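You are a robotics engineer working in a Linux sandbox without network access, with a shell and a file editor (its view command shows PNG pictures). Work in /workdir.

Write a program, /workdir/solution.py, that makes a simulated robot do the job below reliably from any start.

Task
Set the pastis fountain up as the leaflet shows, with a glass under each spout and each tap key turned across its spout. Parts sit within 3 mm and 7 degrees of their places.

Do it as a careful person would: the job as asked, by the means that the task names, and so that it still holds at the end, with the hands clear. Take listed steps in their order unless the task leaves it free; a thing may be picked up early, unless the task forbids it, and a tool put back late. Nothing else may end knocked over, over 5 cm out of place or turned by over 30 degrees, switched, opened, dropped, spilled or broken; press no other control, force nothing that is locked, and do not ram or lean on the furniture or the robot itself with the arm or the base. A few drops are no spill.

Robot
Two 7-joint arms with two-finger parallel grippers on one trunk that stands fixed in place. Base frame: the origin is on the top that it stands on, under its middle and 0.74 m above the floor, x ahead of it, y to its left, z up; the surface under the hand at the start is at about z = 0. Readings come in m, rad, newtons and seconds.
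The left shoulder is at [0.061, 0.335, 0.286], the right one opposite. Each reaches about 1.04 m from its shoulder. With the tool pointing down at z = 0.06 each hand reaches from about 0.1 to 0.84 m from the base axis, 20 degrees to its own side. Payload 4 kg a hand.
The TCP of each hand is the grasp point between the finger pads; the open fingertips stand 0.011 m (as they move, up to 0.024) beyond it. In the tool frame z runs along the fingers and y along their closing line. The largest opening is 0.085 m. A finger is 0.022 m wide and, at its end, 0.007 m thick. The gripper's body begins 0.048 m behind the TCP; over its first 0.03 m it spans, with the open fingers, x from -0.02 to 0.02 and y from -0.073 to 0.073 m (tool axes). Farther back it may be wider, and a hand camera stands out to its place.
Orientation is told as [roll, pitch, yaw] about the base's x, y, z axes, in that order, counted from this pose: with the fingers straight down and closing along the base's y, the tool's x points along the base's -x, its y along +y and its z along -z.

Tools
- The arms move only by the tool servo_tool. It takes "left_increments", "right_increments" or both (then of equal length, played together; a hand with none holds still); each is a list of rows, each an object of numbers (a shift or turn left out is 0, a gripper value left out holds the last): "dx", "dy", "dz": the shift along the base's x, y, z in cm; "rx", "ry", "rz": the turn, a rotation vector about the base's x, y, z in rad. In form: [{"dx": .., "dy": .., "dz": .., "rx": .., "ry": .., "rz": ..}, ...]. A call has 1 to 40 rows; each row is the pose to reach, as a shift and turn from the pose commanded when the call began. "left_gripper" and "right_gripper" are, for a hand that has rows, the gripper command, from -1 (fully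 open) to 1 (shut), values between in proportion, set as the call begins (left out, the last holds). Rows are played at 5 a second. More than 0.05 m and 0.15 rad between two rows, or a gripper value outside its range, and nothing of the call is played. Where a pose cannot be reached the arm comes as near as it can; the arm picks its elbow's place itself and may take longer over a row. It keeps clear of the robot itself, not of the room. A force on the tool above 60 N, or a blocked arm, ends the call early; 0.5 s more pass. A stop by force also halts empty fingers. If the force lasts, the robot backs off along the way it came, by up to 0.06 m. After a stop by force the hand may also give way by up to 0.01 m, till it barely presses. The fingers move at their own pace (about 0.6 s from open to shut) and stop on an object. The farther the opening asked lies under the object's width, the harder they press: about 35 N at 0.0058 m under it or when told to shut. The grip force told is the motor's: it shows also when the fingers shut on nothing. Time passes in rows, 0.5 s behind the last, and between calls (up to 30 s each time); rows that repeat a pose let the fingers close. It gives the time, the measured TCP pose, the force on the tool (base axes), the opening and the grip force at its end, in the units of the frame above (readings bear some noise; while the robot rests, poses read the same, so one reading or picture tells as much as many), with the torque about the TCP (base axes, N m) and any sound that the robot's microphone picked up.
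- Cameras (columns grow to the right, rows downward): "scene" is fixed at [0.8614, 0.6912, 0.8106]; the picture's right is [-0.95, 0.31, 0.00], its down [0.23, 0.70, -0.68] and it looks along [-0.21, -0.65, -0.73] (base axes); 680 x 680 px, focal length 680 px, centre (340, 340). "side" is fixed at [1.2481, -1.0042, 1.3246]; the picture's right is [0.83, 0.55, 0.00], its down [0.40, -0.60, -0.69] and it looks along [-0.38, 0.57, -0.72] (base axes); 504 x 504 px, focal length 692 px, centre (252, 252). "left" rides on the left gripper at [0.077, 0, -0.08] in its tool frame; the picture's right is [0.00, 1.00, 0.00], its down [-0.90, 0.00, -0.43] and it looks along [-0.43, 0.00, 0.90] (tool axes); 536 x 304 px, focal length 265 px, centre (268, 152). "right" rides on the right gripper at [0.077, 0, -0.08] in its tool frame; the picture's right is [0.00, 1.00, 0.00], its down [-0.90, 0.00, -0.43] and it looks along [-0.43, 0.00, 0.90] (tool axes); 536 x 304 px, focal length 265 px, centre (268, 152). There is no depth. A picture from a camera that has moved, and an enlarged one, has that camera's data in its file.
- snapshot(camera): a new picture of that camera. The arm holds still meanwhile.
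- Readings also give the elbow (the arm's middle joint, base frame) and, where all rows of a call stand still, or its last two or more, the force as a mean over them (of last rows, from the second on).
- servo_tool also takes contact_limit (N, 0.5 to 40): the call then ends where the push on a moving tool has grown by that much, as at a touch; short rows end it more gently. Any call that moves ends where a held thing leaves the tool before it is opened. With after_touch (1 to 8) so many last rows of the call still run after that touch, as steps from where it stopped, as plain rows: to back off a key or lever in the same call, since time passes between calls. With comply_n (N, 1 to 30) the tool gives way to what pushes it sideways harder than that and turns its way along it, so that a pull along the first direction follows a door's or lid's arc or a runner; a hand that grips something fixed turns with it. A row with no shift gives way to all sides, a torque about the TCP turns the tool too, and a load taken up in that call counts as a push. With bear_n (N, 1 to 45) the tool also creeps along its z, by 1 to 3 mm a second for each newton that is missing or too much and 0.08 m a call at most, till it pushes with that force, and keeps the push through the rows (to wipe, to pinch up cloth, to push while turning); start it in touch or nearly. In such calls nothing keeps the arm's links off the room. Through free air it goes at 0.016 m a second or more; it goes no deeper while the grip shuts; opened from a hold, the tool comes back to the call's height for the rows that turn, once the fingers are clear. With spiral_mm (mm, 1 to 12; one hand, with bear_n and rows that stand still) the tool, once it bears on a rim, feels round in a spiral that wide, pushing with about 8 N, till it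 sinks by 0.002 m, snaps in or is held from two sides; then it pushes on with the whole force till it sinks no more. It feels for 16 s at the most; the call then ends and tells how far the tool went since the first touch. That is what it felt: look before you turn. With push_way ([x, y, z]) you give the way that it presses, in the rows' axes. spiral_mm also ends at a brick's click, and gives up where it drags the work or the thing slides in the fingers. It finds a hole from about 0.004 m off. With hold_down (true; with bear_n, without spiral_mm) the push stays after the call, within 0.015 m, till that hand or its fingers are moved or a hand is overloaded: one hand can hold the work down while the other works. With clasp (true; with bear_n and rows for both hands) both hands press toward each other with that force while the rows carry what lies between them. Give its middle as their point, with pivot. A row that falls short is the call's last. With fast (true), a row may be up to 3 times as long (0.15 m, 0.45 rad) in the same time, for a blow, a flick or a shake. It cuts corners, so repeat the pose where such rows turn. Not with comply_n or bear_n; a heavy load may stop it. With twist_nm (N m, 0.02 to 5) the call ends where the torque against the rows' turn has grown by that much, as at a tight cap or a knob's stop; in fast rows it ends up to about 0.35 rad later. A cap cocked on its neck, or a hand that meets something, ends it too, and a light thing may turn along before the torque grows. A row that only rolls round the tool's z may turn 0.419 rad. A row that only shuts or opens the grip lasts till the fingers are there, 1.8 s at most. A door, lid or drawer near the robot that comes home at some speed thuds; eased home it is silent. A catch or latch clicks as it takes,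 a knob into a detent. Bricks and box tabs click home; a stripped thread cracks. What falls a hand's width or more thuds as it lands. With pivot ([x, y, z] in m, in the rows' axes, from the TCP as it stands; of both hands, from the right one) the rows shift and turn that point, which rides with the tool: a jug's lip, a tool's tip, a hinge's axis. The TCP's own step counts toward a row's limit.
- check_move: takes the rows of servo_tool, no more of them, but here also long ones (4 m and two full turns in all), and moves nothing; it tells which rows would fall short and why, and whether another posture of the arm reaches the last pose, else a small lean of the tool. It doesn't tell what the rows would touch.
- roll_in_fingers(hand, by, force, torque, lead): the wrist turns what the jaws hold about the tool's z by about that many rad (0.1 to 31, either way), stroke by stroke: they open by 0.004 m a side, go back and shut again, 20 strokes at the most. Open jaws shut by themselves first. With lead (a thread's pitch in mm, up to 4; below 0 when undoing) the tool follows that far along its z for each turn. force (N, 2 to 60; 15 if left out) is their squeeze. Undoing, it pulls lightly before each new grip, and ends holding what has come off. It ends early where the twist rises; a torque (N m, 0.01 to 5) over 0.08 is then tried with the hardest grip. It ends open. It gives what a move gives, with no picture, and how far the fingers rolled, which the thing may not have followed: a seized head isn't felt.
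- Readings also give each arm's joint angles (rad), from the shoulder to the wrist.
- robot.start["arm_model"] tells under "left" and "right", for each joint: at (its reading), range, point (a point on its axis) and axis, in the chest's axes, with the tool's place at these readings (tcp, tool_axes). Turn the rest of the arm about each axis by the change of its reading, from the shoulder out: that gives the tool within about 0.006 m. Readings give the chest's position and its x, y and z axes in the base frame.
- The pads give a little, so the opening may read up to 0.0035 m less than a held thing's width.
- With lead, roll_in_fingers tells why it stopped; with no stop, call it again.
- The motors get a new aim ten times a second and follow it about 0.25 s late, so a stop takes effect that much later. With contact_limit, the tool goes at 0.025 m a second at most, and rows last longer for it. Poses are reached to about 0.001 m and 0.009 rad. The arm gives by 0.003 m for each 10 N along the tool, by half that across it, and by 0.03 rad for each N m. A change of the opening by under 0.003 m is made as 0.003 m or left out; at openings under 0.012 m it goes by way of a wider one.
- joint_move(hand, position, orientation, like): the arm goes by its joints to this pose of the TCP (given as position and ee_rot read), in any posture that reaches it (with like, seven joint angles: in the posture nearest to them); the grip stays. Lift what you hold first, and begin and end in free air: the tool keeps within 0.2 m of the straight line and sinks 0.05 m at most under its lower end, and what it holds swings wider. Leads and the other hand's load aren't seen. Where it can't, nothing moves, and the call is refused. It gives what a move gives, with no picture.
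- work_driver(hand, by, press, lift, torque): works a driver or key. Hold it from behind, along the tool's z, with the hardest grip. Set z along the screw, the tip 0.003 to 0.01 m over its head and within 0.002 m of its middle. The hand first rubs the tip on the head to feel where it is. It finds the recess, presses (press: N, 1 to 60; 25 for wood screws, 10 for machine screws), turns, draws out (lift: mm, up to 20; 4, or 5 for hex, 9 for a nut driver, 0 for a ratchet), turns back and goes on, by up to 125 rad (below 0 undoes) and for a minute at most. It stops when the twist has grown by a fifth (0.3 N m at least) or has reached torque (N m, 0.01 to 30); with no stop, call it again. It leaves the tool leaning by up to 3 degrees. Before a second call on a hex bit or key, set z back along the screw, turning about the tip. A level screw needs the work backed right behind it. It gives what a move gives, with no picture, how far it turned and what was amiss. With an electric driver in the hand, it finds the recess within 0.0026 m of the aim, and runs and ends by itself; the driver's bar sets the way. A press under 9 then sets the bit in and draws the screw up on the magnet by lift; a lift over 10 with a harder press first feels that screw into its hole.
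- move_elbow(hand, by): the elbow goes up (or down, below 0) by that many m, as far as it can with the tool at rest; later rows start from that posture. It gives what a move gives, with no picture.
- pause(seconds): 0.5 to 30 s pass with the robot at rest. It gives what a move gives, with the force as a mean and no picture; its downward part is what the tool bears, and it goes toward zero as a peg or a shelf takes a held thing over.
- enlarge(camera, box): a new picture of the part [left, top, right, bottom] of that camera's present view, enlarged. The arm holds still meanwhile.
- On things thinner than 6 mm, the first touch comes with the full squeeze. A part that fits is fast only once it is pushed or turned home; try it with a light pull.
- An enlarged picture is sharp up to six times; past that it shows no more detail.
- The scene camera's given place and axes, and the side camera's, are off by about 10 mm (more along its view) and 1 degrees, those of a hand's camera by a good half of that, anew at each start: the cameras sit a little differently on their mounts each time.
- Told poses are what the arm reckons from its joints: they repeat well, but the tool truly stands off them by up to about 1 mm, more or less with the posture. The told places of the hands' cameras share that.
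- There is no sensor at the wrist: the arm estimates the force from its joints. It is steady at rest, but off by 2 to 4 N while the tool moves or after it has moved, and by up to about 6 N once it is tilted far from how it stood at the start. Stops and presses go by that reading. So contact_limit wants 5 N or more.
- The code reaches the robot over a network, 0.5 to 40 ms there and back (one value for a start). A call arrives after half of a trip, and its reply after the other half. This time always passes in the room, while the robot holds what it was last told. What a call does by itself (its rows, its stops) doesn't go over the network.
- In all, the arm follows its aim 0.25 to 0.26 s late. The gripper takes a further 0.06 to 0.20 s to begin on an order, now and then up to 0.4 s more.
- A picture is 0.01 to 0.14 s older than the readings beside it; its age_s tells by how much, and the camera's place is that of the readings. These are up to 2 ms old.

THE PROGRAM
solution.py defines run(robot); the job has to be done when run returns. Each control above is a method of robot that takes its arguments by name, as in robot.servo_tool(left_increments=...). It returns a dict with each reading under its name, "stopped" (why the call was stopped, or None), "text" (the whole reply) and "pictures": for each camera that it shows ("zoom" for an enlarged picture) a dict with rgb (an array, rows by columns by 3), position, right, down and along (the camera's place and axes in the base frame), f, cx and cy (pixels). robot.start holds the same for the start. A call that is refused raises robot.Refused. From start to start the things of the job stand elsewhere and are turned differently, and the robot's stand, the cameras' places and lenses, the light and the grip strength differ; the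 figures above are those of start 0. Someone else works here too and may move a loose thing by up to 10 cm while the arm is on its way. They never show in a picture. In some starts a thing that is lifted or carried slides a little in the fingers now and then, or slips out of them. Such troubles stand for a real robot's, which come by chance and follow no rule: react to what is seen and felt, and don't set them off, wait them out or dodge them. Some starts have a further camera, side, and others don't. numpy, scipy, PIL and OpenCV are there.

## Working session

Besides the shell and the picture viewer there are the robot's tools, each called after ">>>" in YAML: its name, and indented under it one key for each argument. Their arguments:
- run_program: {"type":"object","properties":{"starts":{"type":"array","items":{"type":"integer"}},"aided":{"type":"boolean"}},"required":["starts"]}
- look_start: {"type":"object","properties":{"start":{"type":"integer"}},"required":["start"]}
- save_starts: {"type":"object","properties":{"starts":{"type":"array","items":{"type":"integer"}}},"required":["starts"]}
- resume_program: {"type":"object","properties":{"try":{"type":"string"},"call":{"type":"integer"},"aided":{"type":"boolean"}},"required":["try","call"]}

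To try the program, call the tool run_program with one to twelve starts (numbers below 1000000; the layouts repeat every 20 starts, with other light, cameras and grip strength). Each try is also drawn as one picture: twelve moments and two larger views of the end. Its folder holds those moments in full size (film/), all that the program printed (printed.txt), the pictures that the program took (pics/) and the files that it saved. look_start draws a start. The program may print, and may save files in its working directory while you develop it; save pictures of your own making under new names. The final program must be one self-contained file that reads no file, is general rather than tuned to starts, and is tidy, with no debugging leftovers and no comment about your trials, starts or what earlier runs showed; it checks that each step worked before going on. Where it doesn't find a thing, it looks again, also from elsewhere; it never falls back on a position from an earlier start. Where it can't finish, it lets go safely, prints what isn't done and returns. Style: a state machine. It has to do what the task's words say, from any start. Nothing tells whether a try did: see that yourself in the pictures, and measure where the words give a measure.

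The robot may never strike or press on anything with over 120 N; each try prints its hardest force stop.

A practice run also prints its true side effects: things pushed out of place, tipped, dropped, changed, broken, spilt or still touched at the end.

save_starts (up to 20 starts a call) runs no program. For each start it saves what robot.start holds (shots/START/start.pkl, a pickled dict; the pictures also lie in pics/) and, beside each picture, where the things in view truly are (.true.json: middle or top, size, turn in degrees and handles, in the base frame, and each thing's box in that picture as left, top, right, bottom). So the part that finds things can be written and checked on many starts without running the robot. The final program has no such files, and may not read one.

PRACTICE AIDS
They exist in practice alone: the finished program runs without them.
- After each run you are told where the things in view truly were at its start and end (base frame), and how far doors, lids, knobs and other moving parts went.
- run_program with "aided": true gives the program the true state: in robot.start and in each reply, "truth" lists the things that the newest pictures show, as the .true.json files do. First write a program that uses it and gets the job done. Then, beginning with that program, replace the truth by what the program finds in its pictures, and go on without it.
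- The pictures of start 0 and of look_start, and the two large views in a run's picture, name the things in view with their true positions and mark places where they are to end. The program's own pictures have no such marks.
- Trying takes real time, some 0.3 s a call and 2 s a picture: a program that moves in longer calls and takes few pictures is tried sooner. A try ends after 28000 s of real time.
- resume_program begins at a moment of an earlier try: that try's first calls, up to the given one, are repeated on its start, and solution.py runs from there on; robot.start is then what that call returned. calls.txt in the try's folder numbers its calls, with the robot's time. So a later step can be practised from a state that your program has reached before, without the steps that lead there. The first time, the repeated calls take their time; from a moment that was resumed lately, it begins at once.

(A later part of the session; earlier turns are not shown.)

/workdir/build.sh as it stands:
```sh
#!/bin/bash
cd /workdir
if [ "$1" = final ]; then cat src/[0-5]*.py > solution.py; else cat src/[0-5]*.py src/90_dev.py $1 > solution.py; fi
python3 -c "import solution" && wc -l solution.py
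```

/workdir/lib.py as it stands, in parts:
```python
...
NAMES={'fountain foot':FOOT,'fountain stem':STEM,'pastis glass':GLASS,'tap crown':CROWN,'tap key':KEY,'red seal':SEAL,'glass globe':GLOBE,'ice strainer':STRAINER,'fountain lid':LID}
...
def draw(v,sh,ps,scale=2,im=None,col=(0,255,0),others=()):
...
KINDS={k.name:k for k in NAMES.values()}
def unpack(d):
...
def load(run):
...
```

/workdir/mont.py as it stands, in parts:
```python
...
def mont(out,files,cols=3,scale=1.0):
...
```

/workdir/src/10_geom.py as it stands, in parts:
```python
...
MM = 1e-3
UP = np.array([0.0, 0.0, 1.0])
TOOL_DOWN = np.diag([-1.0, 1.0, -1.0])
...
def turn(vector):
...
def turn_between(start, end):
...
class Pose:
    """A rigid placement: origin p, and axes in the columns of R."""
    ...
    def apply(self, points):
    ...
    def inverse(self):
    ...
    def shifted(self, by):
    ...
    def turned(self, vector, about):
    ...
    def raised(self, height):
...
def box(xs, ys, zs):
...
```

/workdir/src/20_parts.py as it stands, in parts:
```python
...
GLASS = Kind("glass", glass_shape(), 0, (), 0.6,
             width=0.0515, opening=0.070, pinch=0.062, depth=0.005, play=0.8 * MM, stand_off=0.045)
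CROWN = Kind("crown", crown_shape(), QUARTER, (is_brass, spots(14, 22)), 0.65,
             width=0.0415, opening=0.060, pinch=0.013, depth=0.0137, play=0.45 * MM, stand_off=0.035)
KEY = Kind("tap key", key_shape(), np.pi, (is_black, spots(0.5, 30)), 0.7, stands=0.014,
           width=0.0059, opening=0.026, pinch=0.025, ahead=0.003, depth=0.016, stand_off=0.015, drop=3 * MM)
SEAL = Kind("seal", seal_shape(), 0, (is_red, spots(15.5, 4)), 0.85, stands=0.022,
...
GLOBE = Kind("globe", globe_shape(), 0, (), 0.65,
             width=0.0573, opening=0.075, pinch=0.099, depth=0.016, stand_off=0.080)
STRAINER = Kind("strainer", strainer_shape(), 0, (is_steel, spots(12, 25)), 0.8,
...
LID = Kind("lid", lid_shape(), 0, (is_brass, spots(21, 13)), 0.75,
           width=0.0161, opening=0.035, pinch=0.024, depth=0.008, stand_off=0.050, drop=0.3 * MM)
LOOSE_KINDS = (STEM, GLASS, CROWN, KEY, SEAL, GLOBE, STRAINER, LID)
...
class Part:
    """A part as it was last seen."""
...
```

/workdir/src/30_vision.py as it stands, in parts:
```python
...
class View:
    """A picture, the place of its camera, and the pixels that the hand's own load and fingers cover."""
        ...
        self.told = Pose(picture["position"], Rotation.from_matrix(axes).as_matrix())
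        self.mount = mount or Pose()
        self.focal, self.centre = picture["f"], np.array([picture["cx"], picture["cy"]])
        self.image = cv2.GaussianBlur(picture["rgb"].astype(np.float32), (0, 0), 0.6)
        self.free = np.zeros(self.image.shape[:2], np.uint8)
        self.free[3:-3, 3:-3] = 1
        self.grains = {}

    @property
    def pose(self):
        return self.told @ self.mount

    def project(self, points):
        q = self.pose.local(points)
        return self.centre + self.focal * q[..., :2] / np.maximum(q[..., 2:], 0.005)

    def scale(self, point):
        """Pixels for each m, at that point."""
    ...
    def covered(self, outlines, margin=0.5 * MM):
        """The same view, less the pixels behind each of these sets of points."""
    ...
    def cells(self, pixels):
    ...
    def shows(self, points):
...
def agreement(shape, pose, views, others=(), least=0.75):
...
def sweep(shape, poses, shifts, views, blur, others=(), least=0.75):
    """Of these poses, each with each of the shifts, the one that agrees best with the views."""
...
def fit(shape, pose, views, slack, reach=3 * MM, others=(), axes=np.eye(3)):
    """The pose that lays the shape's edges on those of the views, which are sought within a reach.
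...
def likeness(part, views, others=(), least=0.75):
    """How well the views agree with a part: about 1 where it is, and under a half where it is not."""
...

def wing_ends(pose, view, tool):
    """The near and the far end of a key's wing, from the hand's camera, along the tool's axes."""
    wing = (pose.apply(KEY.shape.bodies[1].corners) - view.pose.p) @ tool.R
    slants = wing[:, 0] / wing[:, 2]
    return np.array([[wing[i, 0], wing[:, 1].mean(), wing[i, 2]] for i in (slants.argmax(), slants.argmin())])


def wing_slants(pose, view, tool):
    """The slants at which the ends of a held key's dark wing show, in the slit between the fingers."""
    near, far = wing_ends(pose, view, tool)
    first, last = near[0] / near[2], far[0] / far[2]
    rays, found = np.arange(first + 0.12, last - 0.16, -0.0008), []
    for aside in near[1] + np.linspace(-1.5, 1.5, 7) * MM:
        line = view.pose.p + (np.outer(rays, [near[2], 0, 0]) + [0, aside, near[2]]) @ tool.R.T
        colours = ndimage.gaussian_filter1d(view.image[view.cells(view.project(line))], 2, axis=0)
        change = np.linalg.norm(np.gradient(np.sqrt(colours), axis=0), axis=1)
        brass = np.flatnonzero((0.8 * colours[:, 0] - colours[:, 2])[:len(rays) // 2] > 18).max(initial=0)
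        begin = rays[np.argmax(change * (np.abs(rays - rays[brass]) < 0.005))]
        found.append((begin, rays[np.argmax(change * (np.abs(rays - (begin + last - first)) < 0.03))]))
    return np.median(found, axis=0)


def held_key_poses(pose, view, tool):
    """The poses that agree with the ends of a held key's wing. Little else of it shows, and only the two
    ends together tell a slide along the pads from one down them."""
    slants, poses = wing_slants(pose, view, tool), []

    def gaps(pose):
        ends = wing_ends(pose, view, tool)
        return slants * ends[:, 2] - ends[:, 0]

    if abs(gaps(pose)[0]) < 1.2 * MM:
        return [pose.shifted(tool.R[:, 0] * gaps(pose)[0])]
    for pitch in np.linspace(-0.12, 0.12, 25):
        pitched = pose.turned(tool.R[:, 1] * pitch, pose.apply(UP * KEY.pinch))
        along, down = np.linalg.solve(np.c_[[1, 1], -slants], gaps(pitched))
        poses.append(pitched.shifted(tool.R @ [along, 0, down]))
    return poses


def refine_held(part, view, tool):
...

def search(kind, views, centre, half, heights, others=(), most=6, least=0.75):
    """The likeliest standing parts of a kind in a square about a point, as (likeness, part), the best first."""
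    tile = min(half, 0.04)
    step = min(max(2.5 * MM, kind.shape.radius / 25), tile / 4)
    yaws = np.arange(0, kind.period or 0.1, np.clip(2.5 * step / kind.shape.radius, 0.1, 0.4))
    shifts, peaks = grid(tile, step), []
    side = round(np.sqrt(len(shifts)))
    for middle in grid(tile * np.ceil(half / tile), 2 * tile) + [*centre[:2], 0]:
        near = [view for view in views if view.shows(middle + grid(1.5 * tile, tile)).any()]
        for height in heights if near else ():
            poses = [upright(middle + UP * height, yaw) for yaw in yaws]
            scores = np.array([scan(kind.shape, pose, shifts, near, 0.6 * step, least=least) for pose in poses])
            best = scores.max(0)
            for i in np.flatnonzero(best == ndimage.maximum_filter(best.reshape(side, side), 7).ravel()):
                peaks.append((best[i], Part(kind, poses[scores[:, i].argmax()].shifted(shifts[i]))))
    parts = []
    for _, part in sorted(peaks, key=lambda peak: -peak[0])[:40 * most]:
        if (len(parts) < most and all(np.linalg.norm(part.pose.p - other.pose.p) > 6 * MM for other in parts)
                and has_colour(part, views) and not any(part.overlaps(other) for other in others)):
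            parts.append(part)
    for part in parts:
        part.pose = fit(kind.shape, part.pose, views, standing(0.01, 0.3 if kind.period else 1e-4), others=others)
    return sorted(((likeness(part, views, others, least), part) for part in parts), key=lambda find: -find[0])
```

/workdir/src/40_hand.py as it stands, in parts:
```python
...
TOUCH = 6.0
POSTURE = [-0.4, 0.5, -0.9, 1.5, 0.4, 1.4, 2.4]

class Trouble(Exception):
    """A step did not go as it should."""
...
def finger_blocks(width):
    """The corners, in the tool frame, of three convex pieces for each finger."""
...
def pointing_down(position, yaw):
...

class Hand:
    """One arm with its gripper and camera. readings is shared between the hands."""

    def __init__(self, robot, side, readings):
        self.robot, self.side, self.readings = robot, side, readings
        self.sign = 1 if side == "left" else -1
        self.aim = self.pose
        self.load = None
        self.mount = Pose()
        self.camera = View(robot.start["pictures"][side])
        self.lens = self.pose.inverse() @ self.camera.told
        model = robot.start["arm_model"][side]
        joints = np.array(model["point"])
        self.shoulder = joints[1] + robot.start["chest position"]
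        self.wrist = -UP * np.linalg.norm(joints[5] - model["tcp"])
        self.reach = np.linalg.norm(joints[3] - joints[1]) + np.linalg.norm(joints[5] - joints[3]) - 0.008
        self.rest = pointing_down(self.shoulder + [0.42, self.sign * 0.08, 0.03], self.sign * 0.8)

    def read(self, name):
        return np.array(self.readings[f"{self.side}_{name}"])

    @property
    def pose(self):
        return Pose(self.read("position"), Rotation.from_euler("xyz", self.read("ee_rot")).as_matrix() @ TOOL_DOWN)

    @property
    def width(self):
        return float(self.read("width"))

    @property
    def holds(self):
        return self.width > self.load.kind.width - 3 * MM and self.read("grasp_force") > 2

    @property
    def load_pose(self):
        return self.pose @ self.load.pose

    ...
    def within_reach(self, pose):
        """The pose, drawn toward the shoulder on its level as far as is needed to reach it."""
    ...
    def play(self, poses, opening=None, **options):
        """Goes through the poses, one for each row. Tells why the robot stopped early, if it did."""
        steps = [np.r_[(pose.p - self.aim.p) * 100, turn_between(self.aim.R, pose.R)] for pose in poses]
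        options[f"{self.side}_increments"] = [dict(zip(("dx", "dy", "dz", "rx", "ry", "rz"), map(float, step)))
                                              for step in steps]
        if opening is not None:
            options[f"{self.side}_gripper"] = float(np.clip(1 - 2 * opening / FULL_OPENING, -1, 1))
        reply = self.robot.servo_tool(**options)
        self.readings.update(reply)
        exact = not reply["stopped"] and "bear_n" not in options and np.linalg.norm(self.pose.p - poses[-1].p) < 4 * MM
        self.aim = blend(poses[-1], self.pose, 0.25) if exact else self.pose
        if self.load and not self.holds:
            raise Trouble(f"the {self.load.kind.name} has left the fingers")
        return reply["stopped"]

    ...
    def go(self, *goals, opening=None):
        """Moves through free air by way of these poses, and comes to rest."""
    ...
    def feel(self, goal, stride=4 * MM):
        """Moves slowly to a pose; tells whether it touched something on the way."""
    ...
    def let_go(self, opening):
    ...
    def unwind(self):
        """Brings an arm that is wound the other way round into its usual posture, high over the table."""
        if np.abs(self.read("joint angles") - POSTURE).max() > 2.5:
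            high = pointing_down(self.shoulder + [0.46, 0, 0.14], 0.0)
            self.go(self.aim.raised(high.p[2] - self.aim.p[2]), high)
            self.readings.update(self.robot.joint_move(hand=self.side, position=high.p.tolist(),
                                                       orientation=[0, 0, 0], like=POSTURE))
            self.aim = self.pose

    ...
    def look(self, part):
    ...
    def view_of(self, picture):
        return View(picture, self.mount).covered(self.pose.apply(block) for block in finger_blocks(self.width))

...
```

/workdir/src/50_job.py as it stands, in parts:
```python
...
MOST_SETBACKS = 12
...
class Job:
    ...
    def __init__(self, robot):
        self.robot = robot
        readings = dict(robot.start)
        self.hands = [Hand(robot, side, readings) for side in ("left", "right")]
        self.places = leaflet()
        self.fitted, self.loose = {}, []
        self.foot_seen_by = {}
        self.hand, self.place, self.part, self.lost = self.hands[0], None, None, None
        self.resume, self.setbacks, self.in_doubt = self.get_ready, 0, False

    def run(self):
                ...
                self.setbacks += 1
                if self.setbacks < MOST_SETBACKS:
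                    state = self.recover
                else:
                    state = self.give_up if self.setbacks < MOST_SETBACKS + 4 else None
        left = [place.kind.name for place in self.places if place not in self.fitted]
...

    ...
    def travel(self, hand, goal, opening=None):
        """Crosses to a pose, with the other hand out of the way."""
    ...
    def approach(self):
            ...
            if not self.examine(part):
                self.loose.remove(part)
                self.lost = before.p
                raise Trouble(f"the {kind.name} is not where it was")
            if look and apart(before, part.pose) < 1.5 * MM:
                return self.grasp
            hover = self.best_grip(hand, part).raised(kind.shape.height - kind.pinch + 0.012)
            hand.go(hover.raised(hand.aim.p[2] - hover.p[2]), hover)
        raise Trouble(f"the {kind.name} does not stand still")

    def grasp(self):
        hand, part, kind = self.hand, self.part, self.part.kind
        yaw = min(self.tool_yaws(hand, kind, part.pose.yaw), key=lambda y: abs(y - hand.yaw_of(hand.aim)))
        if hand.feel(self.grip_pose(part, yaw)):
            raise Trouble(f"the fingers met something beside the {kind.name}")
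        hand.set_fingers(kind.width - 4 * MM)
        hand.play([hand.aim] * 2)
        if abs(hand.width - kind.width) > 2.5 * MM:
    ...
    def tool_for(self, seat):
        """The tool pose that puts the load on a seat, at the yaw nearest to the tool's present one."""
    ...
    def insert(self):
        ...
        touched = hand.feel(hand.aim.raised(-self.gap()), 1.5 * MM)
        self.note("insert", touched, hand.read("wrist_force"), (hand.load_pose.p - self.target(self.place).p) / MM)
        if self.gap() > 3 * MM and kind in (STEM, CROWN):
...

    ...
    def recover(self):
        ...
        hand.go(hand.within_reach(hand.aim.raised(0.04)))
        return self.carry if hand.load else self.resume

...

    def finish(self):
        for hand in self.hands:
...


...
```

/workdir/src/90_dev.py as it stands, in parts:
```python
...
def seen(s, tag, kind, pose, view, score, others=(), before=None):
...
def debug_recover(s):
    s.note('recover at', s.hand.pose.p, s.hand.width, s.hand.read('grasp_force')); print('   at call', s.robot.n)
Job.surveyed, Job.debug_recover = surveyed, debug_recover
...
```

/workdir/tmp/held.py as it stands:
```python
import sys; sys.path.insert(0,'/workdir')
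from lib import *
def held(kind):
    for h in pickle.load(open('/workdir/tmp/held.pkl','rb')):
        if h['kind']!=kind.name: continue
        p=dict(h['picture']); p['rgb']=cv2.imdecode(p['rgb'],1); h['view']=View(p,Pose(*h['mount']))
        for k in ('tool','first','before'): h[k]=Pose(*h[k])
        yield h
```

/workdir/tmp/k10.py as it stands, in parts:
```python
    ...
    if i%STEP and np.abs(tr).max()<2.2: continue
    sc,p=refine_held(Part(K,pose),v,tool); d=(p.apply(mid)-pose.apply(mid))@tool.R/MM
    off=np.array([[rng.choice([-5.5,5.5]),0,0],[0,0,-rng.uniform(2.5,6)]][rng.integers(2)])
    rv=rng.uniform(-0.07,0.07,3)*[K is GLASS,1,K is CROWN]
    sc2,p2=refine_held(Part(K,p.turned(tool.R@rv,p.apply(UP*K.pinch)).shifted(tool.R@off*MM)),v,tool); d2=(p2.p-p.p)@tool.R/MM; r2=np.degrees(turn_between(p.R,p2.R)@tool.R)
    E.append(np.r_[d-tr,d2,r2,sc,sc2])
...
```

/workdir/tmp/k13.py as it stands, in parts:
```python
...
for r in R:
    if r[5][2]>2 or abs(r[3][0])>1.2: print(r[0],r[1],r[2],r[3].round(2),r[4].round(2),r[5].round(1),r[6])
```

```bash
cd /workdir; cat > tmp/mkheld.py <<'EOF'
import sys; sys.path.insert(0,'/workdir'); sys.path.insert(0,'/workdir/tmp')
from lib import *
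def toolat(T,call,p):
    r=[r for n,_,r in T if n<call and 'left_position' in r][-1]
    side=min(('left','right'),key=lambda s:np.linalg.norm(np.array(r[s+'_position'])-p))
    return Pose(r[side+'_position'],Rotation.from_euler('xyz',r[side+'_ee_rot']).as_matrix()@TOOL_DOWN), r[side+'_width'], side
def told(p): return Pose(p['position'],Rotation.from_matrix(np.c_[p['right'],p['down'],p['along']]).as_matrix())
out=[]
for d in sorted(sum((glob.glob('runs/'+a) for a in sys.argv[1:]),[])):
    run=d.split('/')[-1]
    if not os.path.exists(d+'/trace.pkl'): continue
    T=pickle.load(open(d+'/trace.pkl','rb')); R=pickle.load(open(d+'/log.pkl','rb'))
    rel={'left':[],'right':[]}
    for l in R:
        if l['tag']=='survey': continue
        c=told(l['views'][0]['picture']); tool,w,side=toolat(T,l['call'],c.p); rel[side].append(tool.inverse()@c)
    lens={s:Pose(np.median([r.p for r in L],0),turn(np.median([Rotation.from_matrix(r.R).as_rotvec() for r in L],0))) for s,L in rel.items() if L}
    first=None
    for l in R:
        if l['tag']=='examine': first=None
        if l['tag']!='load': continue
        v=unpack(l['views'][0]); old,w,side=toolat(T,l['call'],v.told.p); k=KINDS[l['kind']]
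        tool=v.told@lens[side].inverse()
        before=Pose(*l['before'])
        if first is None: first=old.inverse()@before; idx=0
        else: idx+=1
        ts=[t for t in v.picture['truth'] or [] if NAMES.get(t['name']) is k]
        t=min(ts,key=lambda t:np.linalg.norm(t['centre']-before.apply(k.shape.middle))) if ts else None
        pic=dict(l['views'][0]['picture']); pic['truth']=None
        out.append(dict(run=run,call=l['call'],kind=k.name,picture=pic,mount=l['views'][0]['mount'],tool=(tool.p,tool.R),w=w,first=(first.p,first.R),idx=idx,truth=t,before=l['before']))
pickle.dump(out,open('tmp/held.pkl','wb')); print(len(out))
EOF
python3 tmp/mkheld.py '009_*' '01*'; cd tmp; sed -i 's/if r\[5\]\[2\]>2 or abs(r\[3\]\[0\])>1.2:/if r[5][2]>1.8 or abs(r[3][0])>1.4 or abs(r[4][0])>0.5:/' k13.py; python3 k13.py | head -50
```

```text
917
92 first [[-1.9  -0.77 -0.03  0.53  1.03  1.37  1.6 ]
 [-1.83 -0.77  0.1   0.66  1.24  1.72  1.92]] [-0.59 -0.2  -0.03  0.16  0.32  0.63  1.89]
136 later [[-0.46 -0.35 -0.08  0.    0.07  1.17  1.49]
 [-0.37 -0.22 -0.07  0.    0.08  1.54  2.07]]
[-0.701  -1.0506]
010_start10 232 0 [0.16 0.97] [0. 0.] [-1.2 -1.1  2.4] 2
010_start10 236 1 [0.16 1.04] [0.   0.07] [-1.5 -1.3  1.8] 2
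010_start10 238 2 [0.16 1.04] [0.   0.07] [-1.3 -1.2  1.9] 1
010_start18 239 1 [4.33 5.8 ] [3.29 4.84] [ 0.5 -0.2  5.5] 2
010_start18 241 2 [4.33 5.72] [3.29 4.77] [0.  0.1 5.2] 2
010_start19 195 0 [1.44 1.4 ] [0. 0.] [ 0.6 -0.4 -0.2] 0
010_start28 192 1 [1.46 2.06] [0.88 1.26] [ 1.3 -0.8  1.1] 1
010_start28 194 2 [1.46 2.12] [0.88 1.33] [0.9 0.  1.2] 1
010_start28 227 0 [1.6  1.92] [0. 0.] [ 1.6 -0.3  0.5] 0
010_start28 231 1 [1.52 1.99] [-0.08  0.07] [ 1.3 -0.3  0.2] 1
010_start28 233 2 [1.52 1.92] [-0.08 -0.  ] [ 1.  -0.3  0. ] 0
010_start8 218 1 [1.72 2.51] [0.66 1.2 ] [0.9 0.5 1.2] 1
010_start8 220 2 [1.72 2.43] [0.66 1.13] [0.5 1.  1.4] 1
011_start10 244 0 [-1.9  -1.83] [0. 0.] [-1.5  0.7 -0.8] 1
011_start10 249 1 [0.61 1.55] [2.5  3.39] [-1.3  0.3  2.1] 2
011_start10 251 2 [0.61 1.62] [2.5  3.46] [-1.2 -0.   2.6] 2
011_start21 194 1 [1.9  2.94] [1.97 2.76] [-1.7 -1.2  2.3] 1
011_start21 196 2 [1.9  3.01] [1.97 2.83] [-1.9 -1.1  2.7] 1
011_start21 229 1 [2.7  3.68] [2.7  3.34] [-1.2  0.   3.8] 4
011_start21 231 2 [2.62 3.61] [2.62 3.27] [-1.2  0.3  3.1] 4
011_start22 264 1 [1.23 1.97] [1.15 1.54] [-0.  -0.7  2. ] 1
011_start22 266 2 [1.3  1.97] [1.23 1.54] [ 0.2 -0.2  1.9] 1
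011_start23 182 1 [2.38 3.04] [2.21 2.74] [ 1.  -0.1  3.6] 2
011_start23 184 2 [2.38 3.28] [2.21 2.98] [1.2 0.2 3.3] 2
011_start7 198 1 [1.25 1.9 ] [1.49 2.07] [-0.7  1.   1.5] 2
011_start7 200 2 [1.25 1.9 ] [1.49 2.07] [-1.   0.4  1.7] 2
```

```bash
cd /workdir/tmp; cat > k15.py <<'EOF'
from held import *
ims=[]
for h in held(KEY):
    tool=h['tool']; v=h['view'].covered((tool.apply(b) for b in finger_blocks(h['w']))); t=h['truth']
    if h['idx']>1: continue
    pose=tool@(h['first'] if h['idx']==0 else held0)
    s=wing_slants(pose,v,tool); e=wing_ends(pose,v,tool); g=(s*e[:,2]-e[:,0])
    if h['idx']==0:
        p=fit(KEY.shape,pose.shifted(tool.R[:,0]*g[0]),[v],[0.2*MM,2*MM,0.1*MM,0.02,0.02,0.02],2*MM,(),tool.R)
        held0=tool.inverse()@p; p0=np.degrees(turn_between(pose.R,p.R)@tool.R); l0=likeness(Part(KEY,p),[v],(),0.3); continue
    if g[0]<0.6*MM: continue
    pose=pose.shifted(tool.R[:,2]*-g[0]/s[0])
    P=np.arange(-6,6.1,1.0)
    sc=[agreement(KEY.shape,pose.turned(tool.R[:,1]*np.radians(a),pose.apply(UP*0.030)),[v],(),0.3)/KEY.plain for a in P]
    p=fit(KEY.shape,pose,[v],[0.2*MM,2*MM,0.1*MM,0.02,0.03,0.02],2*MM,(),tool.R)
    print(h['run'],h['call'],'down',round(-g[0]/s[0]/MM,1),'first',p0.round(1),round(l0,2),'tilt',t.get('tilt'),'fit',np.degrees(turn_between(pose.R,p.R)@tool.R).round(1),((p.p-pose.p)@tool.R/MM).round(1),round(likeness(Part(KEY,p),[v],(),0.3),2),(np.array(sc)*100).astype(int))
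    v.image=255*(v.image/255)**0.6; im=draw(v,KEY.shape,pose,2); c=int(v.project(pose.p)[0]*2); ims.append(im[:,c-130:c+130])
mont('a.png',ims[:10],5,1.0)
EOF
python3 k15.py | head -30; cat ../mont.py
```

```text
010_start18 239 down 5.3 first [ 0.6 -0.1 -0. ] 1.08 tilt 2 fit [ 0.5  0.  -0.5] [-0.1 -0.  -0. ] 0.96 [72 66 71 75 96 99 80 67 54 44 39 28 21]
010_start28 192 down 1.1 first [ 0.8 -0.1  0.1] 0.89 tilt 1 fit [ 0.4 -0.2 -0.6] [0. 0. 0.] 0.87 [44 47 48 55 55 67 70 65 65 58 51 23 31]
011_start10 249 down 3.7 first [-1.1 -0.1  0.4] 1.13 tilt 2 fit [0.4 0.  0.3] [-0.1 -0.1 -0. ] 1.1 [ 93  92  95  98 111 117 108  98  93  81  70  60  56]
011_start21 194 down 2.8 first [-0.1 -0.1  0.1] 1.13 tilt 1 fit [-0.1 -0.2  0.1] [-0.1 -0.  -0. ] 0.98 [ 59  63  72  66  83 101 100  84  72  58  46  40  31]
011_start21 229 down 4.0 first [ 0.  -0.1  0.1] 1.06 tilt 4 fit [-0.2  0.8  0. ] [-0.  -0.1 -0. ] 0.47 [74 78 85 83 65 55 46 46 43 37 31 18  9]
011_start22 264 down 1.5 first [-0.3 -0.3 -0.1] 1.17 tilt 1 fit [ 0.1 -0.3  0. ] [-0.1 -0.1 -0. ] 1.07 [ 84  75  80  76  83 102 108  93  69  56  48  37  20]
011_start23 182 down 3.3 first [ 0.1 -0.1 -0.2] 1.14 tilt 2 fit [0.1 0.  0. ] [-0.1  0.2 -0. ] 0.86 [69 70 73 76 91 92 78 62 58 54 39 24 15]
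011_start7 198 down 2.5 first [-0.3  0.1 -0.3] 1.06 tilt 2 fit [-0.1  0.8 -0.1] [-0.   0.1 -0. ] 0.87 [67 65 77 82 93 76 68 58 48 48 46 32 10]
import sys,cv2,numpy as np
def mont(out,files,cols=3,scale=1.0):
    ims=[cv2.imread(f) if isinstance(f,str) else f for f in files]
    h=max(i.shape[0] for i in ims); w=max(i.shape[1] for i in ims)
    rows=(len(ims)+cols-1)//cols
    M=np.zeros((rows*h,cols*w,3),np.uint8)
    for k,i in enumerate(ims):
        r,c=divmod(k,cols); M[r*h:r*h+i.shape[0],c*w:c*w+i.shape[1]]=i
        if isinstance(files[k],str): cv2.putText(M,files[k].split('/')[-1][:-4],(c*w+3,r*h+14),0,0.5,(0,255,255),1)
    if scale!=1: M=cv2.resize(M,None,fx=scale,fy=scale,interpolation=cv2.INTER_AREA if scale<1 else cv2.INTER_CUBIC)
    cv2.imwrite(out,M)
if __name__=='__main__':
    mont(sys.argv[1],sys.argv[4:],int(sys.argv[2]),float(sys.argv[3]))
```

View /workdir/tmp/a.png

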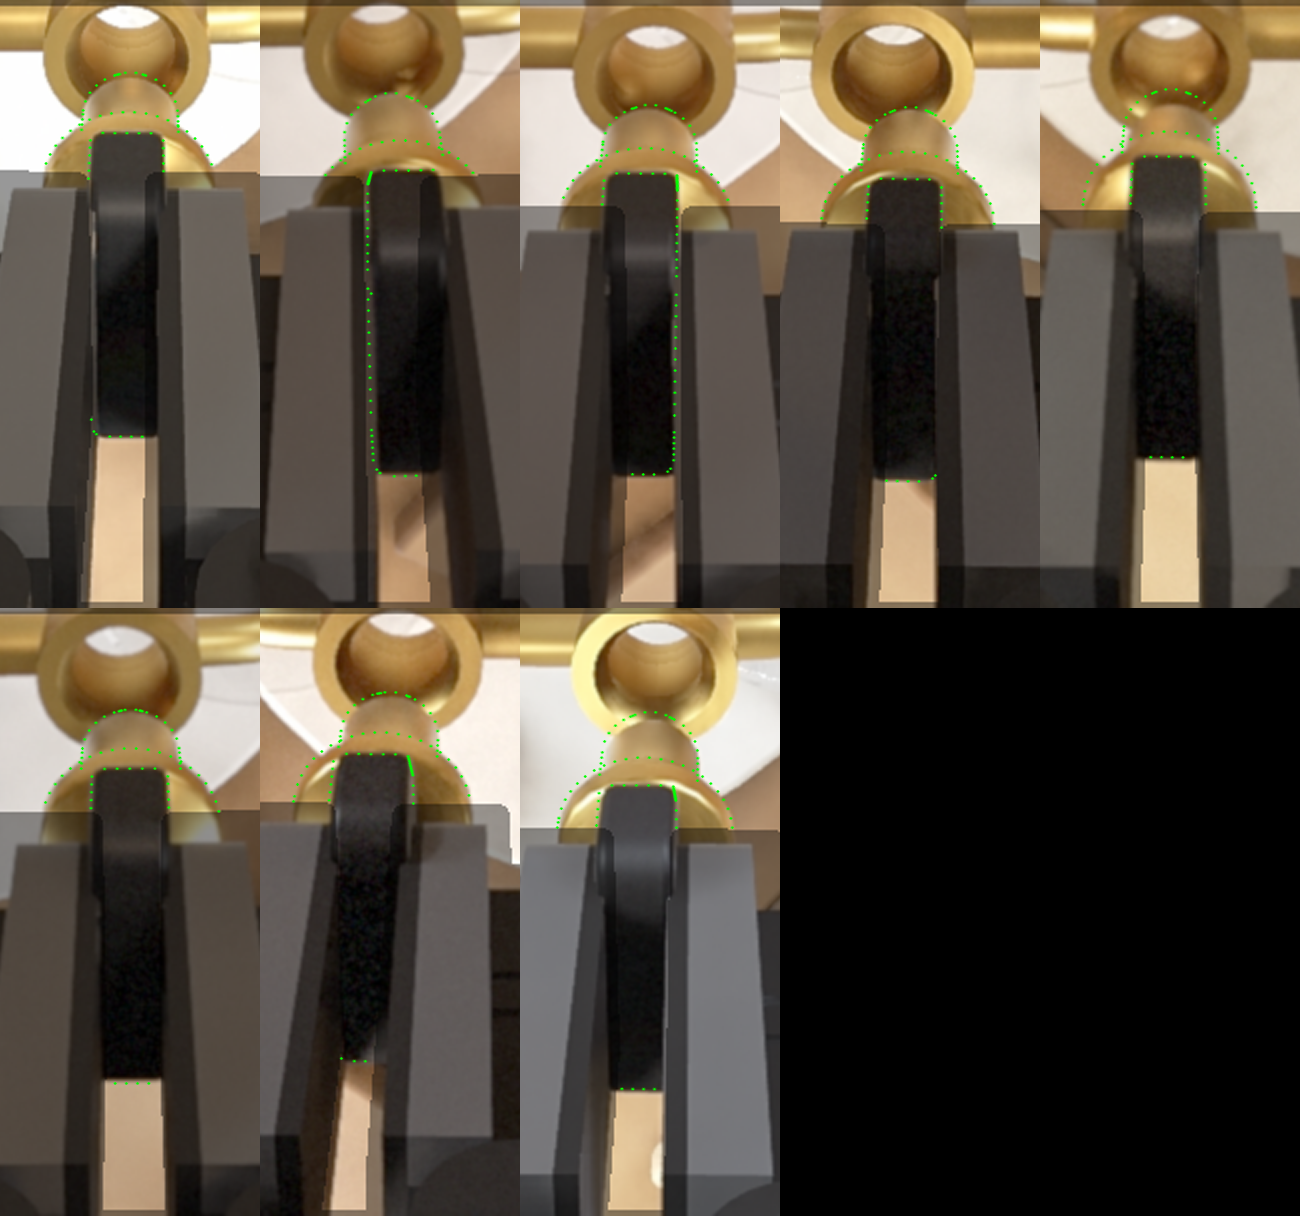

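```bash
cd /workdir; grep -H "left the fingers\|slipped" runs/*/printed.txt | cut -c1-150 | head -30; ls runs | wc -l; cat runs/011_start8/printed.txt | cut -c1-200 | head -30; ls runs/011_start8 runs/011_start8/film
```

```text
runs/009_start8/printed.txt:carry: the crown has left the fingers
runs/009_start8/printed.txt:carry: the strainer has left the fingers
runs/010_start17/printed.txt:carry: the strainer has left the fingers
runs/010_start7/printed.txt:grasp: the glass has left the fingers
runs/011_start20/printed.txt:grasp: the glass has left the fingers
runs/011_start21/printed.txt:grasp: the tap key has left the fingers
runs/011_start8/printed.txt:carry: the tap key has left the fingers
38
approach: the glass is not where it was
   at call 130
   |186| stopped in row 5 (left hand): the held thing left the tool; the commanded pose is now the measured one
carry: the tap key has left the fingers
   at call 186
hunt: the tap key is not found
   at call 227
hunt: the tap key is not found
   at call 267
hunt: the tap key is not found
Not done: tap key, tap key, tap key, tap key, seal, globe, strainer, lid
runs/011_start8:
calls.txt
film
film.png
log.pkl
notes.txt
pics
printed.txt
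solution.py
trace.pkl

runs/011_start8/film:
00_0s.png
01_25s.png
02_55s.png
03_99s.png
04_130s.png
05_156s.png
06_198s.png
07_235s.png
08_299s.png
09_365s.png
10_461s.png
11_546s.png
```

```bash
cd /workdir; python3 - <<'EOF'
import re
p='src/30_vision.py'; s=open(p).read()
a=s.index('def wing_ends'); b=s.index('def search')
new='''def wing_ends(pose, view, tool):
    """Along the tool's axes, from the hand's camera: the near and the far end of a held key's wing as the
    pose has them, and the slants at which they show, dark in the slit between the fingers."""
    wing = (pose.apply(KEY.shape.bodies[1].corners) - view.pose.p) @ tool.R
    slants = wing[:, 0] / wing[:, 2]
    ends, found = wing[[slants.argmax(), slants.argmin()]], []
    rays = np.arange(slants.max() + 0.12, slants.min() - 0.16, -0.0008)
    for aside in wing[:, 1].mean() + np.linspace(-1.5, 1.5, 7) * MM:
        line = view.pose.p + (np.outer(rays, [ends[0, 2], 0, 0]) + [0, aside, ends[0, 2]]) @ tool.R.T
        colours = ndimage.gaussian_filter1d(view.image[view.cells(view.project(line))], 2, axis=0)
        change = np.linalg.norm(np.gradient(np.sqrt(colours), axis=0), axis=1)
        brass = np.flatnonzero((0.8 * colours[:, 0] - colours[:, 2])[:len(rays) // 2] > 18).max(initial=0)
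        near = rays[np.argmax(change * (np.abs(rays - rays[brass]) < 0.005))]
        found.append((near, rays[np.argmax(change * (np.abs(rays - near + np.ptp(slants)) < 0.03))]))
    return ends, np.median(found, axis=0)


def held_key_poses(pose, view, tool, lifted):
    """The poses that agree with the ends of a held key's wing. Little else of it shows. A slide down the pads
    shifts the far end by more in the picture than the near end, and may pitch the key."""
    ends, slants = wing_ends(pose, view, tool)
    near, far = slants * ends[:, 2] - ends[:, 0]
    if not lifted or near < 0.5 * MM or far < 1.1 * near:
        return [pose.shifted(tool.R[:, 0] * near)]
    slid = pose.shifted(tool.R[:, 2] * -near / slants[0])
    return [slid.turned(tool.R[:, 1] * pitch, slid.apply(UP * 30 * MM)) for pitch in np.linspace(-0.07, 0.07, 11)]


def refine_held(part, view, tool, lifted):
    """The likeness and the pose of a part that may have slid and turned between the fingers of a tool."""
    kind = part.kind

    def best_of(poses, shifts, blur, slack):
        pose = sweep(kind.shape, poses, np.array(shifts) * MM @ tool.R.T, [view], blur, (), 0.3)
        slack = [*np.multiply(slack, MM), 0.02, 0.02, 0.02 if kind.period else 1e-4]
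        pose = fit(kind.shape, pose, [view], slack, 2 * MM, (), tool.R)
        return likeness(Part(kind, pose), [view], (), 0.3), pose

    if kind is KEY:
        shifts = box([0], np.arange(-1.5, 1.6, 0.25), [0])
        return best_of(held_key_poses(part.pose, view, tool, lifted), shifts, 0.3 * MM, (0.2, 1, 0.1))
    slides = box(np.arange(-10, 10, 0.7), (-1, 0, 1), np.arange(-5, 9, 0.7) if lifted else [0])
    score, pose = best_of([part.pose], slides, 0.5 * MM, (2, 1, 2 if lifted else 0.3))
    if lifted and score < 1:
        angles = np.linspace(-0.09, 0.09, 7)
        turns = box([0], angles, angles) if kind is CROWN else box(angles, angles, [0])
        poses = [part.pose.turned(tool.R @ vector, part.pose.apply(UP * kind.pinch)) for vector in turns]
        score, pose = max((score, pose), best_of(poses, slides[::2], 0.7 * MM, (2, 1, 2)), key=lambda find: find[0])
    return score, pose


'''
open(p,'w').write(s[:a]+new+s[b:])

p='src/40_hand.py'; s=open(p).read()
a=s.index('class Hand'); b=s.index('    @property\n    def load_pose')
new='''class Hand:
    """One arm with its gripper and camera."""

    def __init__(self, robot, side):
        self.robot, self.side = robot, side
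        self.sign = 1 if side == "left" else -1
        self.take_readings(robot.start)
        self.aim = self.pose
        self.load = None
        self.mount = Pose()
        self.camera = View(robot.start["pictures"][side])
        self.lens = self.pose.inverse() @ self.camera.told
        model = robot.start["arm_model"][side]
        joints = np.array(model["point"])
        self.shoulder = joints[1] + robot.start["chest position"]
        self.wrist = -UP * np.linalg.norm(joints[5] - model["tcp"])
        self.reach = np.linalg.norm(joints[3] - joints[1]) + np.linalg.norm(joints[5] - joints[3]) - 0.008
        self.rest = pointing_down(self.shoulder + [0.42, self.sign * 0.08, 0.03], self.sign * 0.8)

    def take_readings(self, reply):
        position, angles, self.width, self.squeeze, self.joints = (
            reply[f"{self.side}_{name}"] for name in ("position", "ee_rot", "width", "grasp_force", "joint angles"))
        self.pose = Pose(position, Rotation.from_euler("xyz", angles).as_matrix() @ TOOL_DOWN)

    @property
    def holds(self):
        return self.width > self.load.kind.width - 3 * MM and self.squeeze > 2

'''
s=s[:a]+new+s[b:]
s=s.replace("self.readings.update(reply)","self.take_readings(reply)")
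s=s.replace('''np.abs(self.read("joint angles") - POSTURE)''','''np.abs(self.joints - POSTURE)''').replace("POSTURE = [-0.4, 0.5, -0.9, 1.5, 0.4, 1.4, 2.4]","POSTURE = np.array([-0.4, 0.5, -0.9, 1.5, 0.4, 1.4, 2.4])")
s=s.replace('''            self.readings.update(self.robot.joint_move(hand=self.side, position=high.p.tolist(),
                                                       orientation=[0, 0, 0], like=POSTURE))''','''            self.take_readings(self.robot.joint_move(hand=self.side, position=high.p.tolist(),
                                                     orientation=[0, 0, 0], like=POSTURE.tolist()))''')
s=s.replace('''        return View(picture, self.mount).covered(self.pose.apply(block) for block in finger_blocks(self.width))''','''        """The view in a new picture. The arm may have settled since its last move: the camera's place tells."""
        view = View(picture, self.mount)
        self.pose = view.told @ self.lens.inverse()
        return view.covered(self.pose.apply(block) for block in finger_blocks(self.width))''')
open(p,'w').write(s)

p='src/50_job.py'; s=open(p).read()
s=s.replace('''        readings = dict(robot.start)
        self.hands = [Hand(robot, side, readings) for side in ("left", "right")]''','''        self.hands = [Hand(robot, "left"), Hand(robot, "right")]''')
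s=s.replace('''        self.resume, self.setbacks, self.in_doubt = self.get_ready, 0, False''','''        self.resume, self.in_doubt = self.get_ready, False
        self.setbacks, self.setbacks_at_grasp = 0, 0''')
s=s.replace('''                if self.setbacks < MOST_SETBACKS:
                    state = self.recover
                else:
                    state = self.give_up if self.setbacks < MOST_SETBACKS + 4 else None''','''                state = self.recover if self.setbacks < MOST_SETBACKS + 8 else None''')
s=s.replace('''        self.loose.remove(part)
        hand.go(hand.aim.raised(0.025))
        hand.load.pose = self.measure_load()
        return self.carry

    def measure_load(self):
        """How the load sits in the fingers now."""
        hand, kind = self.hand, self.hand.load.kind
        part = Part(kind, hand.load_pose)
        view = hand.look(part)
        score, part.pose = refine_held(part, view, hand.pose)
        self.seen("load", kind, part.pose, view, score, (), hand.load_pose)
        if score < 0.35:
            raise Trouble(f"the {kind.name} is not seen in the fingers")
        return hand.pose.inverse() @ part.pose
''','''        self.loose.remove(part)
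        self.setbacks_at_grasp = self.setbacks
        hand.load.pose = self.measure_load(lifted=False)
        hand.go(hand.aim.raised(0.025))
        return self.carry

    def measure_load(self, lifted=True):
        """How the load sits in the fingers now."""
        hand, kind = self.hand, self.hand.load.kind
        view = hand.look(Part(kind, hand.load_pose))
        score, pose = refine_held(Part(kind, hand.load_pose), view, hand.pose, lifted)
        self.seen("load", kind, pose, view, score, (), hand.load_pose)
        if score < 0.35:
            raise Trouble(f"the {kind.name} is not seen in the fingers")
        return hand.pose.inverse() @ pose
''')
s=s.replace('''hand.read("wrist_force"), ''','')
a=s.index('        return self.carry if hand.load else self.resume'); b=s.index('    def finish')
s=s[:a]+'''        if not hand.load:
            return self.resume if self.setbacks < MOST_SETBACKS else self.finish
        return self.carry if self.setbacks < min(self.setbacks_at_grasp + 3, MOST_SETBACKS) else self.put_back

    def put_back(self):
        """Sets the load down where it came from, to be taken anew."""
        hand, part = self.hand, self.part
        if self.setbacks < MOST_SETBACKS + 2:
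            self.travel(hand, self.tool_for(part.pose.raised(0.03)))
        hand.feel(hand.aim.raised(part.pose.p[2] + part.kind.drop - hand.load_pose.p[2]))
        hand.let_go(part.kind.opening)
        self.loose.append(part)
        hand.go(hand.within_reach(hand.aim.raised(0.05)))
        return self.choose if self.setbacks < MOST_SETBACKS else self.finish

'''+s[b:]
open(p,'w').write(s)

p='src/20_parts.py'; s=open(p).read()
s=s.replace('pinch=0.062','pinch=0.057').replace('pinch=0.013','pinch=0.009').replace('pinch=0.025, ahead=0.003','pinch=0.022, ahead=0.002').replace('drop=3 * MM','drop=5 * MM').replace('pinch=0.099','pinch=0.097').replace('pinch=0.024','pinch=0.022')
open(p,'w').write(s)
p='src/90_dev.py'; s=open(p).read()
s=s.replace("s.hand.read('grasp_force')","s.hand.squeeze")
open(p,'w').write(s)
EOF
grep -n "read(" src/*.py; ./build.sh; cd tmp; sed -i 's/refine_held(Part(K,pose),v,tool)/refine_held(Part(K,pose),v,tool,h["idx"]>0)/; s/v,tool); d2/v,tool,True); d2/' k10.py; cat > k16.py <<'EOF'
from held import *
E=[]
for h in held(KEY):
    tool=h['tool']; v=h['view'].covered((tool.apply(b) for b in finger_blocks(h['w']))); t=h['truth']
    if h['idx']>2 or not t: continue
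    pose=tool@(h['first'] if h['idx']==0 else cur)
    sc,p=refine_held(Part(KEY,pose),v,tool,h['idx']>0); cur=tool.inverse()@p
    err=(p.apply(KEY.shape.middle)-t['centre'])@tool.R/MM; E.append([*err,sc])
    if np.abs(err).max()>1.9 or sc<0.6 or np.abs(p.p-pose.p).max()>1.6*MM: print(h['run'],h['call'],h['idx'],'moved',((p.p-pose.p)@tool.R/MM).round(1),'err',err.round(1),round(sc,2),round(np.degrees(p.tilt),1),t.get('tilt'))
print(np.mean(E,0),np.std(E,0))
EOF
python3 k16.py | tail -30
```

```text
src/10_geom.py:94:def spread(counts):
src/10_geom.py:112:        self.circle, share = spread(4 * np.ceil(self.profile[:, 0] * np.pi / 2 / (spacing * MM)).astype(int))
src/10_geom.py:115:        self.wall, self.share = spread(np.ceil(walls / (spacing * MM)).astype(int))
1349 solution.py
009_start4 380 0 moved [-0.1  0.8  0. ] err [ 0.7  2.  -0.3] 0.63 0.2 1
009_start4 384 1 moved [-0.   0.3  0. ] err [-0.3  2.2  0.5] 0.57 0.6 1
009_start4 440 0 moved [ 1.2 -0.2  0. ] err [-0.6 -0.5  2.1] 1.0 0.1 0
009_start6 168 0 moved [1.  0.4 0. ] err [2.2 1.6 0.2] 1.05 0.6 1
009_start6 172 1 moved [-0.1 -0.   0. ] err [ 0.6  2.1 -0.1] 0.82 1.4 1
010_start10 232 0 moved [ 0.1 -0.9 -0. ] err [ 1.4  0.4 -2.4] 0.81 0.6 2
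010_start17 207 2 moved [-0.3 -0.1  0. ] err [-0.6  0.1  0.5] 0.47 2.1 1
010_start17 228 2 moved [-0.5  1.   0. ] err [ 0.1  0.1 -0.1] 0.35 2.7 1
010_start18 239 1 moved [-0.8 -0.1  5.5] err [ 0.3  1.1 -0. ] 1.01 1.7 2
010_start28 192 1 moved [0.  0.1 1.1] err [-0.6  2.1  0. ] 0.87 0.6 1
010_start28 227 0 moved [1.7 0.3 0. ] err [ 0.1  0.5 -0.5] 1.0 0.2 0
010_start28 252 1 moved [-0.1 -0.   0. ] err [-2.3  0.3  0.8] 1.02 1.3 0
010_start28 254 2 moved [-0.2  0.1  0. ] err [-1.9 -0.1  0.5] 0.94 1.3 0
010_start5 175 1 moved [-0.1 -0.   0. ] err [ 0.3 -2.   0.8] 1.07 0.6 0
010_start5 232 0 moved [-0.1 -0.8  0. ] err [-0.6 -1.9  0. ] 0.94 0.6 0
010_start5 237 1 moved [-0.4 -0.   0. ] err [-2.1 -1.1  0.5] 0.83 1.1 0
011_start10 244 0 moved [-1.8 -0.5  0. ] err [-0.3 -1.6  0.8] 1.12 1.1 1
011_start10 249 1 moved [-0.4 -0.2  3.7] err [-0.7 -1.2  1.5] 1.18 1.0 2
011_start20 195 1 moved [-0.2  0.1  0. ] err [-1.9  0.9  0.9] 0.97 0.4 0
011_start21 190 0 moved [ 0.  -0.4  0. ] err [ 2.  -0.5  0.4] 1.16 0.3 0
011_start21 194 1 moved [-0.8 -0.   2.8] err [1.5 0.7 0.6] 1.0 1.9 1
011_start21 229 1 moved [-2.1  0.2  3.9] err [ 0.4 -0.1  0.2] 0.9 3.7 4
011_start23 182 1 moved [ 1.9  0.2 -0. ] err [ 1.2  1.  -3.6] 0.66 0.3 2
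011_start23 184 2 moved [ 0.   0.2 -0. ] err [ 1.   0.8 -3.3] 0.49 0.5 2
011_start7 198 1 moved [-1.2  0.2  2.5] err [-0.1 -1.1  1. ] 0.99 1.7 2
[0.177  0.2292 0.1854 0.9898] [0.8123 0.8091 0.6521 0.1396]
```

```bash
cd /workdir; python3 - <<'EOF'
p='src/30_vision.py'; s=open(p).read()
a=s.index('def wing_ends'); b=s.index('def refine_held')
new='''def held_key_poses(pose, view, tool, lifted):
    """The poses that agree with the near end of a held key's wing, where brass gives way to black.
    Little else of the key shows. Once lifted, it may have slid down the pads and pitched."""
    wing = (pose.apply(KEY.shape.bodies[1].corners) - view.pose.p) @ tool.R
    x, _, z = wing[np.argmax(wing[:, 0] / wing[:, 2])]
    gaps, found = np.arange(12, -20, -0.08) * MM, []
    for aside in wing[:, 1].mean() + np.linspace(-1.5, 1.5, 7) * MM:
        line = view.pose.p + (np.outer(gaps, [1, 0, 0]) + [x, aside, z]) @ tool.R.T
        colours = ndimage.gaussian_filter1d(view.image[view.cells(view.project(line))], 2, axis=0)
        change = np.linalg.norm(np.gradient(np.sqrt(colours), axis=0), axis=1)
        brass = np.flatnonzero(0.8 * colours[:, 0] - colours[:, 2] > 18).max(initial=0)
        found.append(gaps[np.argmax(change * (np.abs(gaps - gaps[brass]) < 0.5 * MM))])
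    gap = np.median(found)
    if not lifted or gap < 0.5 * MM:
        return [pose.shifted(tool.R[:, 0] * gap)]
    slid = pose.shifted(tool.R[:, 2] * -gap * z / (x + gap))
    return [slid.turned(tool.R[:, 1] * pitch, slid.apply(UP * 30 * MM)) for pitch in np.linspace(-0.07, 0.07, 11)]


'''
new=new.replace("np.arange(12, -20, -0.08)","np.arange(12, -16, -0.08)")
open(p,'w').write(s[:a]+new+s[b:])
p='src/50_job.py'; s=open(p).read()
s=s.replace("if score < 0.35:","if score < 0.3:")
open(p,'w').write(s)
EOF
./build.sh; cd tmp; python3 k16.py | tail -30
```

```text
1340 solution.py
009_start4 380 0 moved [-0.1  0.8  0. ] err [ 0.7  2.  -0.3] 0.63 0.2 1
009_start4 384 1 moved [-0.1  0.3  0. ] err [-0.4  2.2  0.5] 0.56 0.6 1
009_start4 440 0 moved [ 1.3 -0.2  0. ] err [-0.6 -0.5  2.1] 1.01 0.2 0
009_start6 168 0 moved [1.  0.4 0. ] err [2.2 1.6 0.2] 1.05 0.6 1
009_start6 172 1 moved [-0.2 -0.   0. ] err [ 0.6  2.1 -0.1] 0.8 1.4 1
010_start10 232 0 moved [ 0.1 -0.9 -0. ] err [ 1.4  0.4 -2.4] 0.77 0.6 2
010_start17 207 2 moved [-0.3 -0.1  0. ] err [-0.6  0.2  0.5] 0.49 2.1 1
010_start17 228 2 moved [-0.5  0.8  0. ] err [ 0.1 -0.  -0.1] 0.34 2.8 1
010_start18 239 1 moved [-0.8 -0.1  5.5] err [ 0.3  1.1 -0. ] 1.01 1.8 2
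010_start28 192 1 moved [-0.4  0.1  1.1] err [-0.8  2.1  0. ] 0.88 1.2 1
010_start28 227 0 moved [1.7 0.3 0. ] err [ 0.1  0.5 -0.5] 1.0 0.1 0
010_start28 252 1 moved [-0.2 -0.2  0. ] err [-2.4  0.3  0.8] 1.02 1.3 0
010_start28 254 2 moved [-0.2  0.1  0. ] err [-2.  -0.1  0.5] 0.92 1.4 0
010_start5 232 0 moved [-0.1 -0.8  0. ] err [-0.6 -1.9  0. ] 0.94 0.6 0
010_start5 237 1 moved [-0.4  0.   0. ] err [-2.1 -1.1  0.5] 0.84 1.1 0
010_start8 218 1 moved [-2.1  0.5  0.8] err [-0.8  0.5 -0.3] 0.69 4.1 1
010_start8 220 2 moved [-0.2 -0.1 -0. ] err [-0.5 -0.1 -0.5] 0.57 3.9 1
011_start10 244 0 moved [-1.8 -0.5  0. ] err [-0.3 -1.5  0.8] 1.13 1.1 1
011_start10 249 1 moved [-0.5 -0.2  3.6] err [-0.6 -1.2  1.5] 1.19 1.0 2
011_start20 195 1 moved [-0.2  0.1  0. ] err [-1.9  0.9  0.9] 0.97 0.4 0
011_start21 190 0 moved [ 0.  -0.4  0. ] err [ 2.  -0.5  0.4] 1.16 0.3 0
011_start21 194 1 moved [-0.8 -0.   2.7] err [1.6 0.7 0.5] 0.96 2.0 1
011_start21 229 1 moved [-2.1  0.2  3.9] err [ 0.4 -0.1  0.2] 0.92 3.6 4
011_start23 182 1 moved [-1.2  0.1  3.4] err [-1.2  1.  -0.2] 0.89 2.3 2
011_start7 198 1 moved [-1.2  0.2  2.4] err [-0.1 -1.1  0.9] 0.98 1.8 2
[0.1443 0.233  0.2189 0.9881] [0.8189 0.8048 0.5445 0.1382]
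```

```bash
cd /workdir; python3 - <<'EOF'
p='src/30_vision.py'; s=open(p).read()
a=s.index('    if not lifted or gap < 0.5 * MM:'); b=s.index('def refine_held')
new='''    if not lifted or gap < 0:
        return [pose.shifted(tool.R[:, 0] * gap)]
    down = -gap * z / (x + gap)
    slid, pitches = pose.shifted(tool.R[:, 2] * down), np.linspace(-1, 1, 11) * min(0.07, 0.02 * down / MM)
    return [slid.turned(tool.R[:, 1] * pitch, slid.apply(UP * 30 * MM)) for pitch in pitches]


'''
open(p,'w').write(s[:a]+new+s[b:])
EOF
./build.sh; cd tmp; python3 k16.py | tail -8
```

```text
1341 solution.py
011_start10 249 1 moved [-0.5 -0.2  3.6] err [-0.6 -1.2  1.5] 1.19 1.0 2
011_start20 195 1 moved [-0.2  0.1  0. ] err [-1.9  0.9  0.9] 0.97 0.4 0
011_start21 190 0 moved [ 0.  -0.4  0. ] err [ 2.  -0.5  0.4] 1.16 0.3 0
011_start21 194 1 moved [-0.6 -0.   2.7] err [1.6 0.7 0.5] 1.02 1.6 1
011_start21 229 1 moved [-2.1  0.2  3.9] err [ 0.4 -0.1  0.2] 0.92 3.6 4
011_start23 182 1 moved [-0.8  0.1  3.4] err [-1.   1.  -0.2] 0.94 1.5 2
011_start7 198 1 moved [-1.1  0.2  2.4] err [-0.1 -1.   0.9] 1.01 1.6 2
[0.1571 0.2296 0.2196 0.9912] [0.8142 0.8062 0.5438 0.1348]
```

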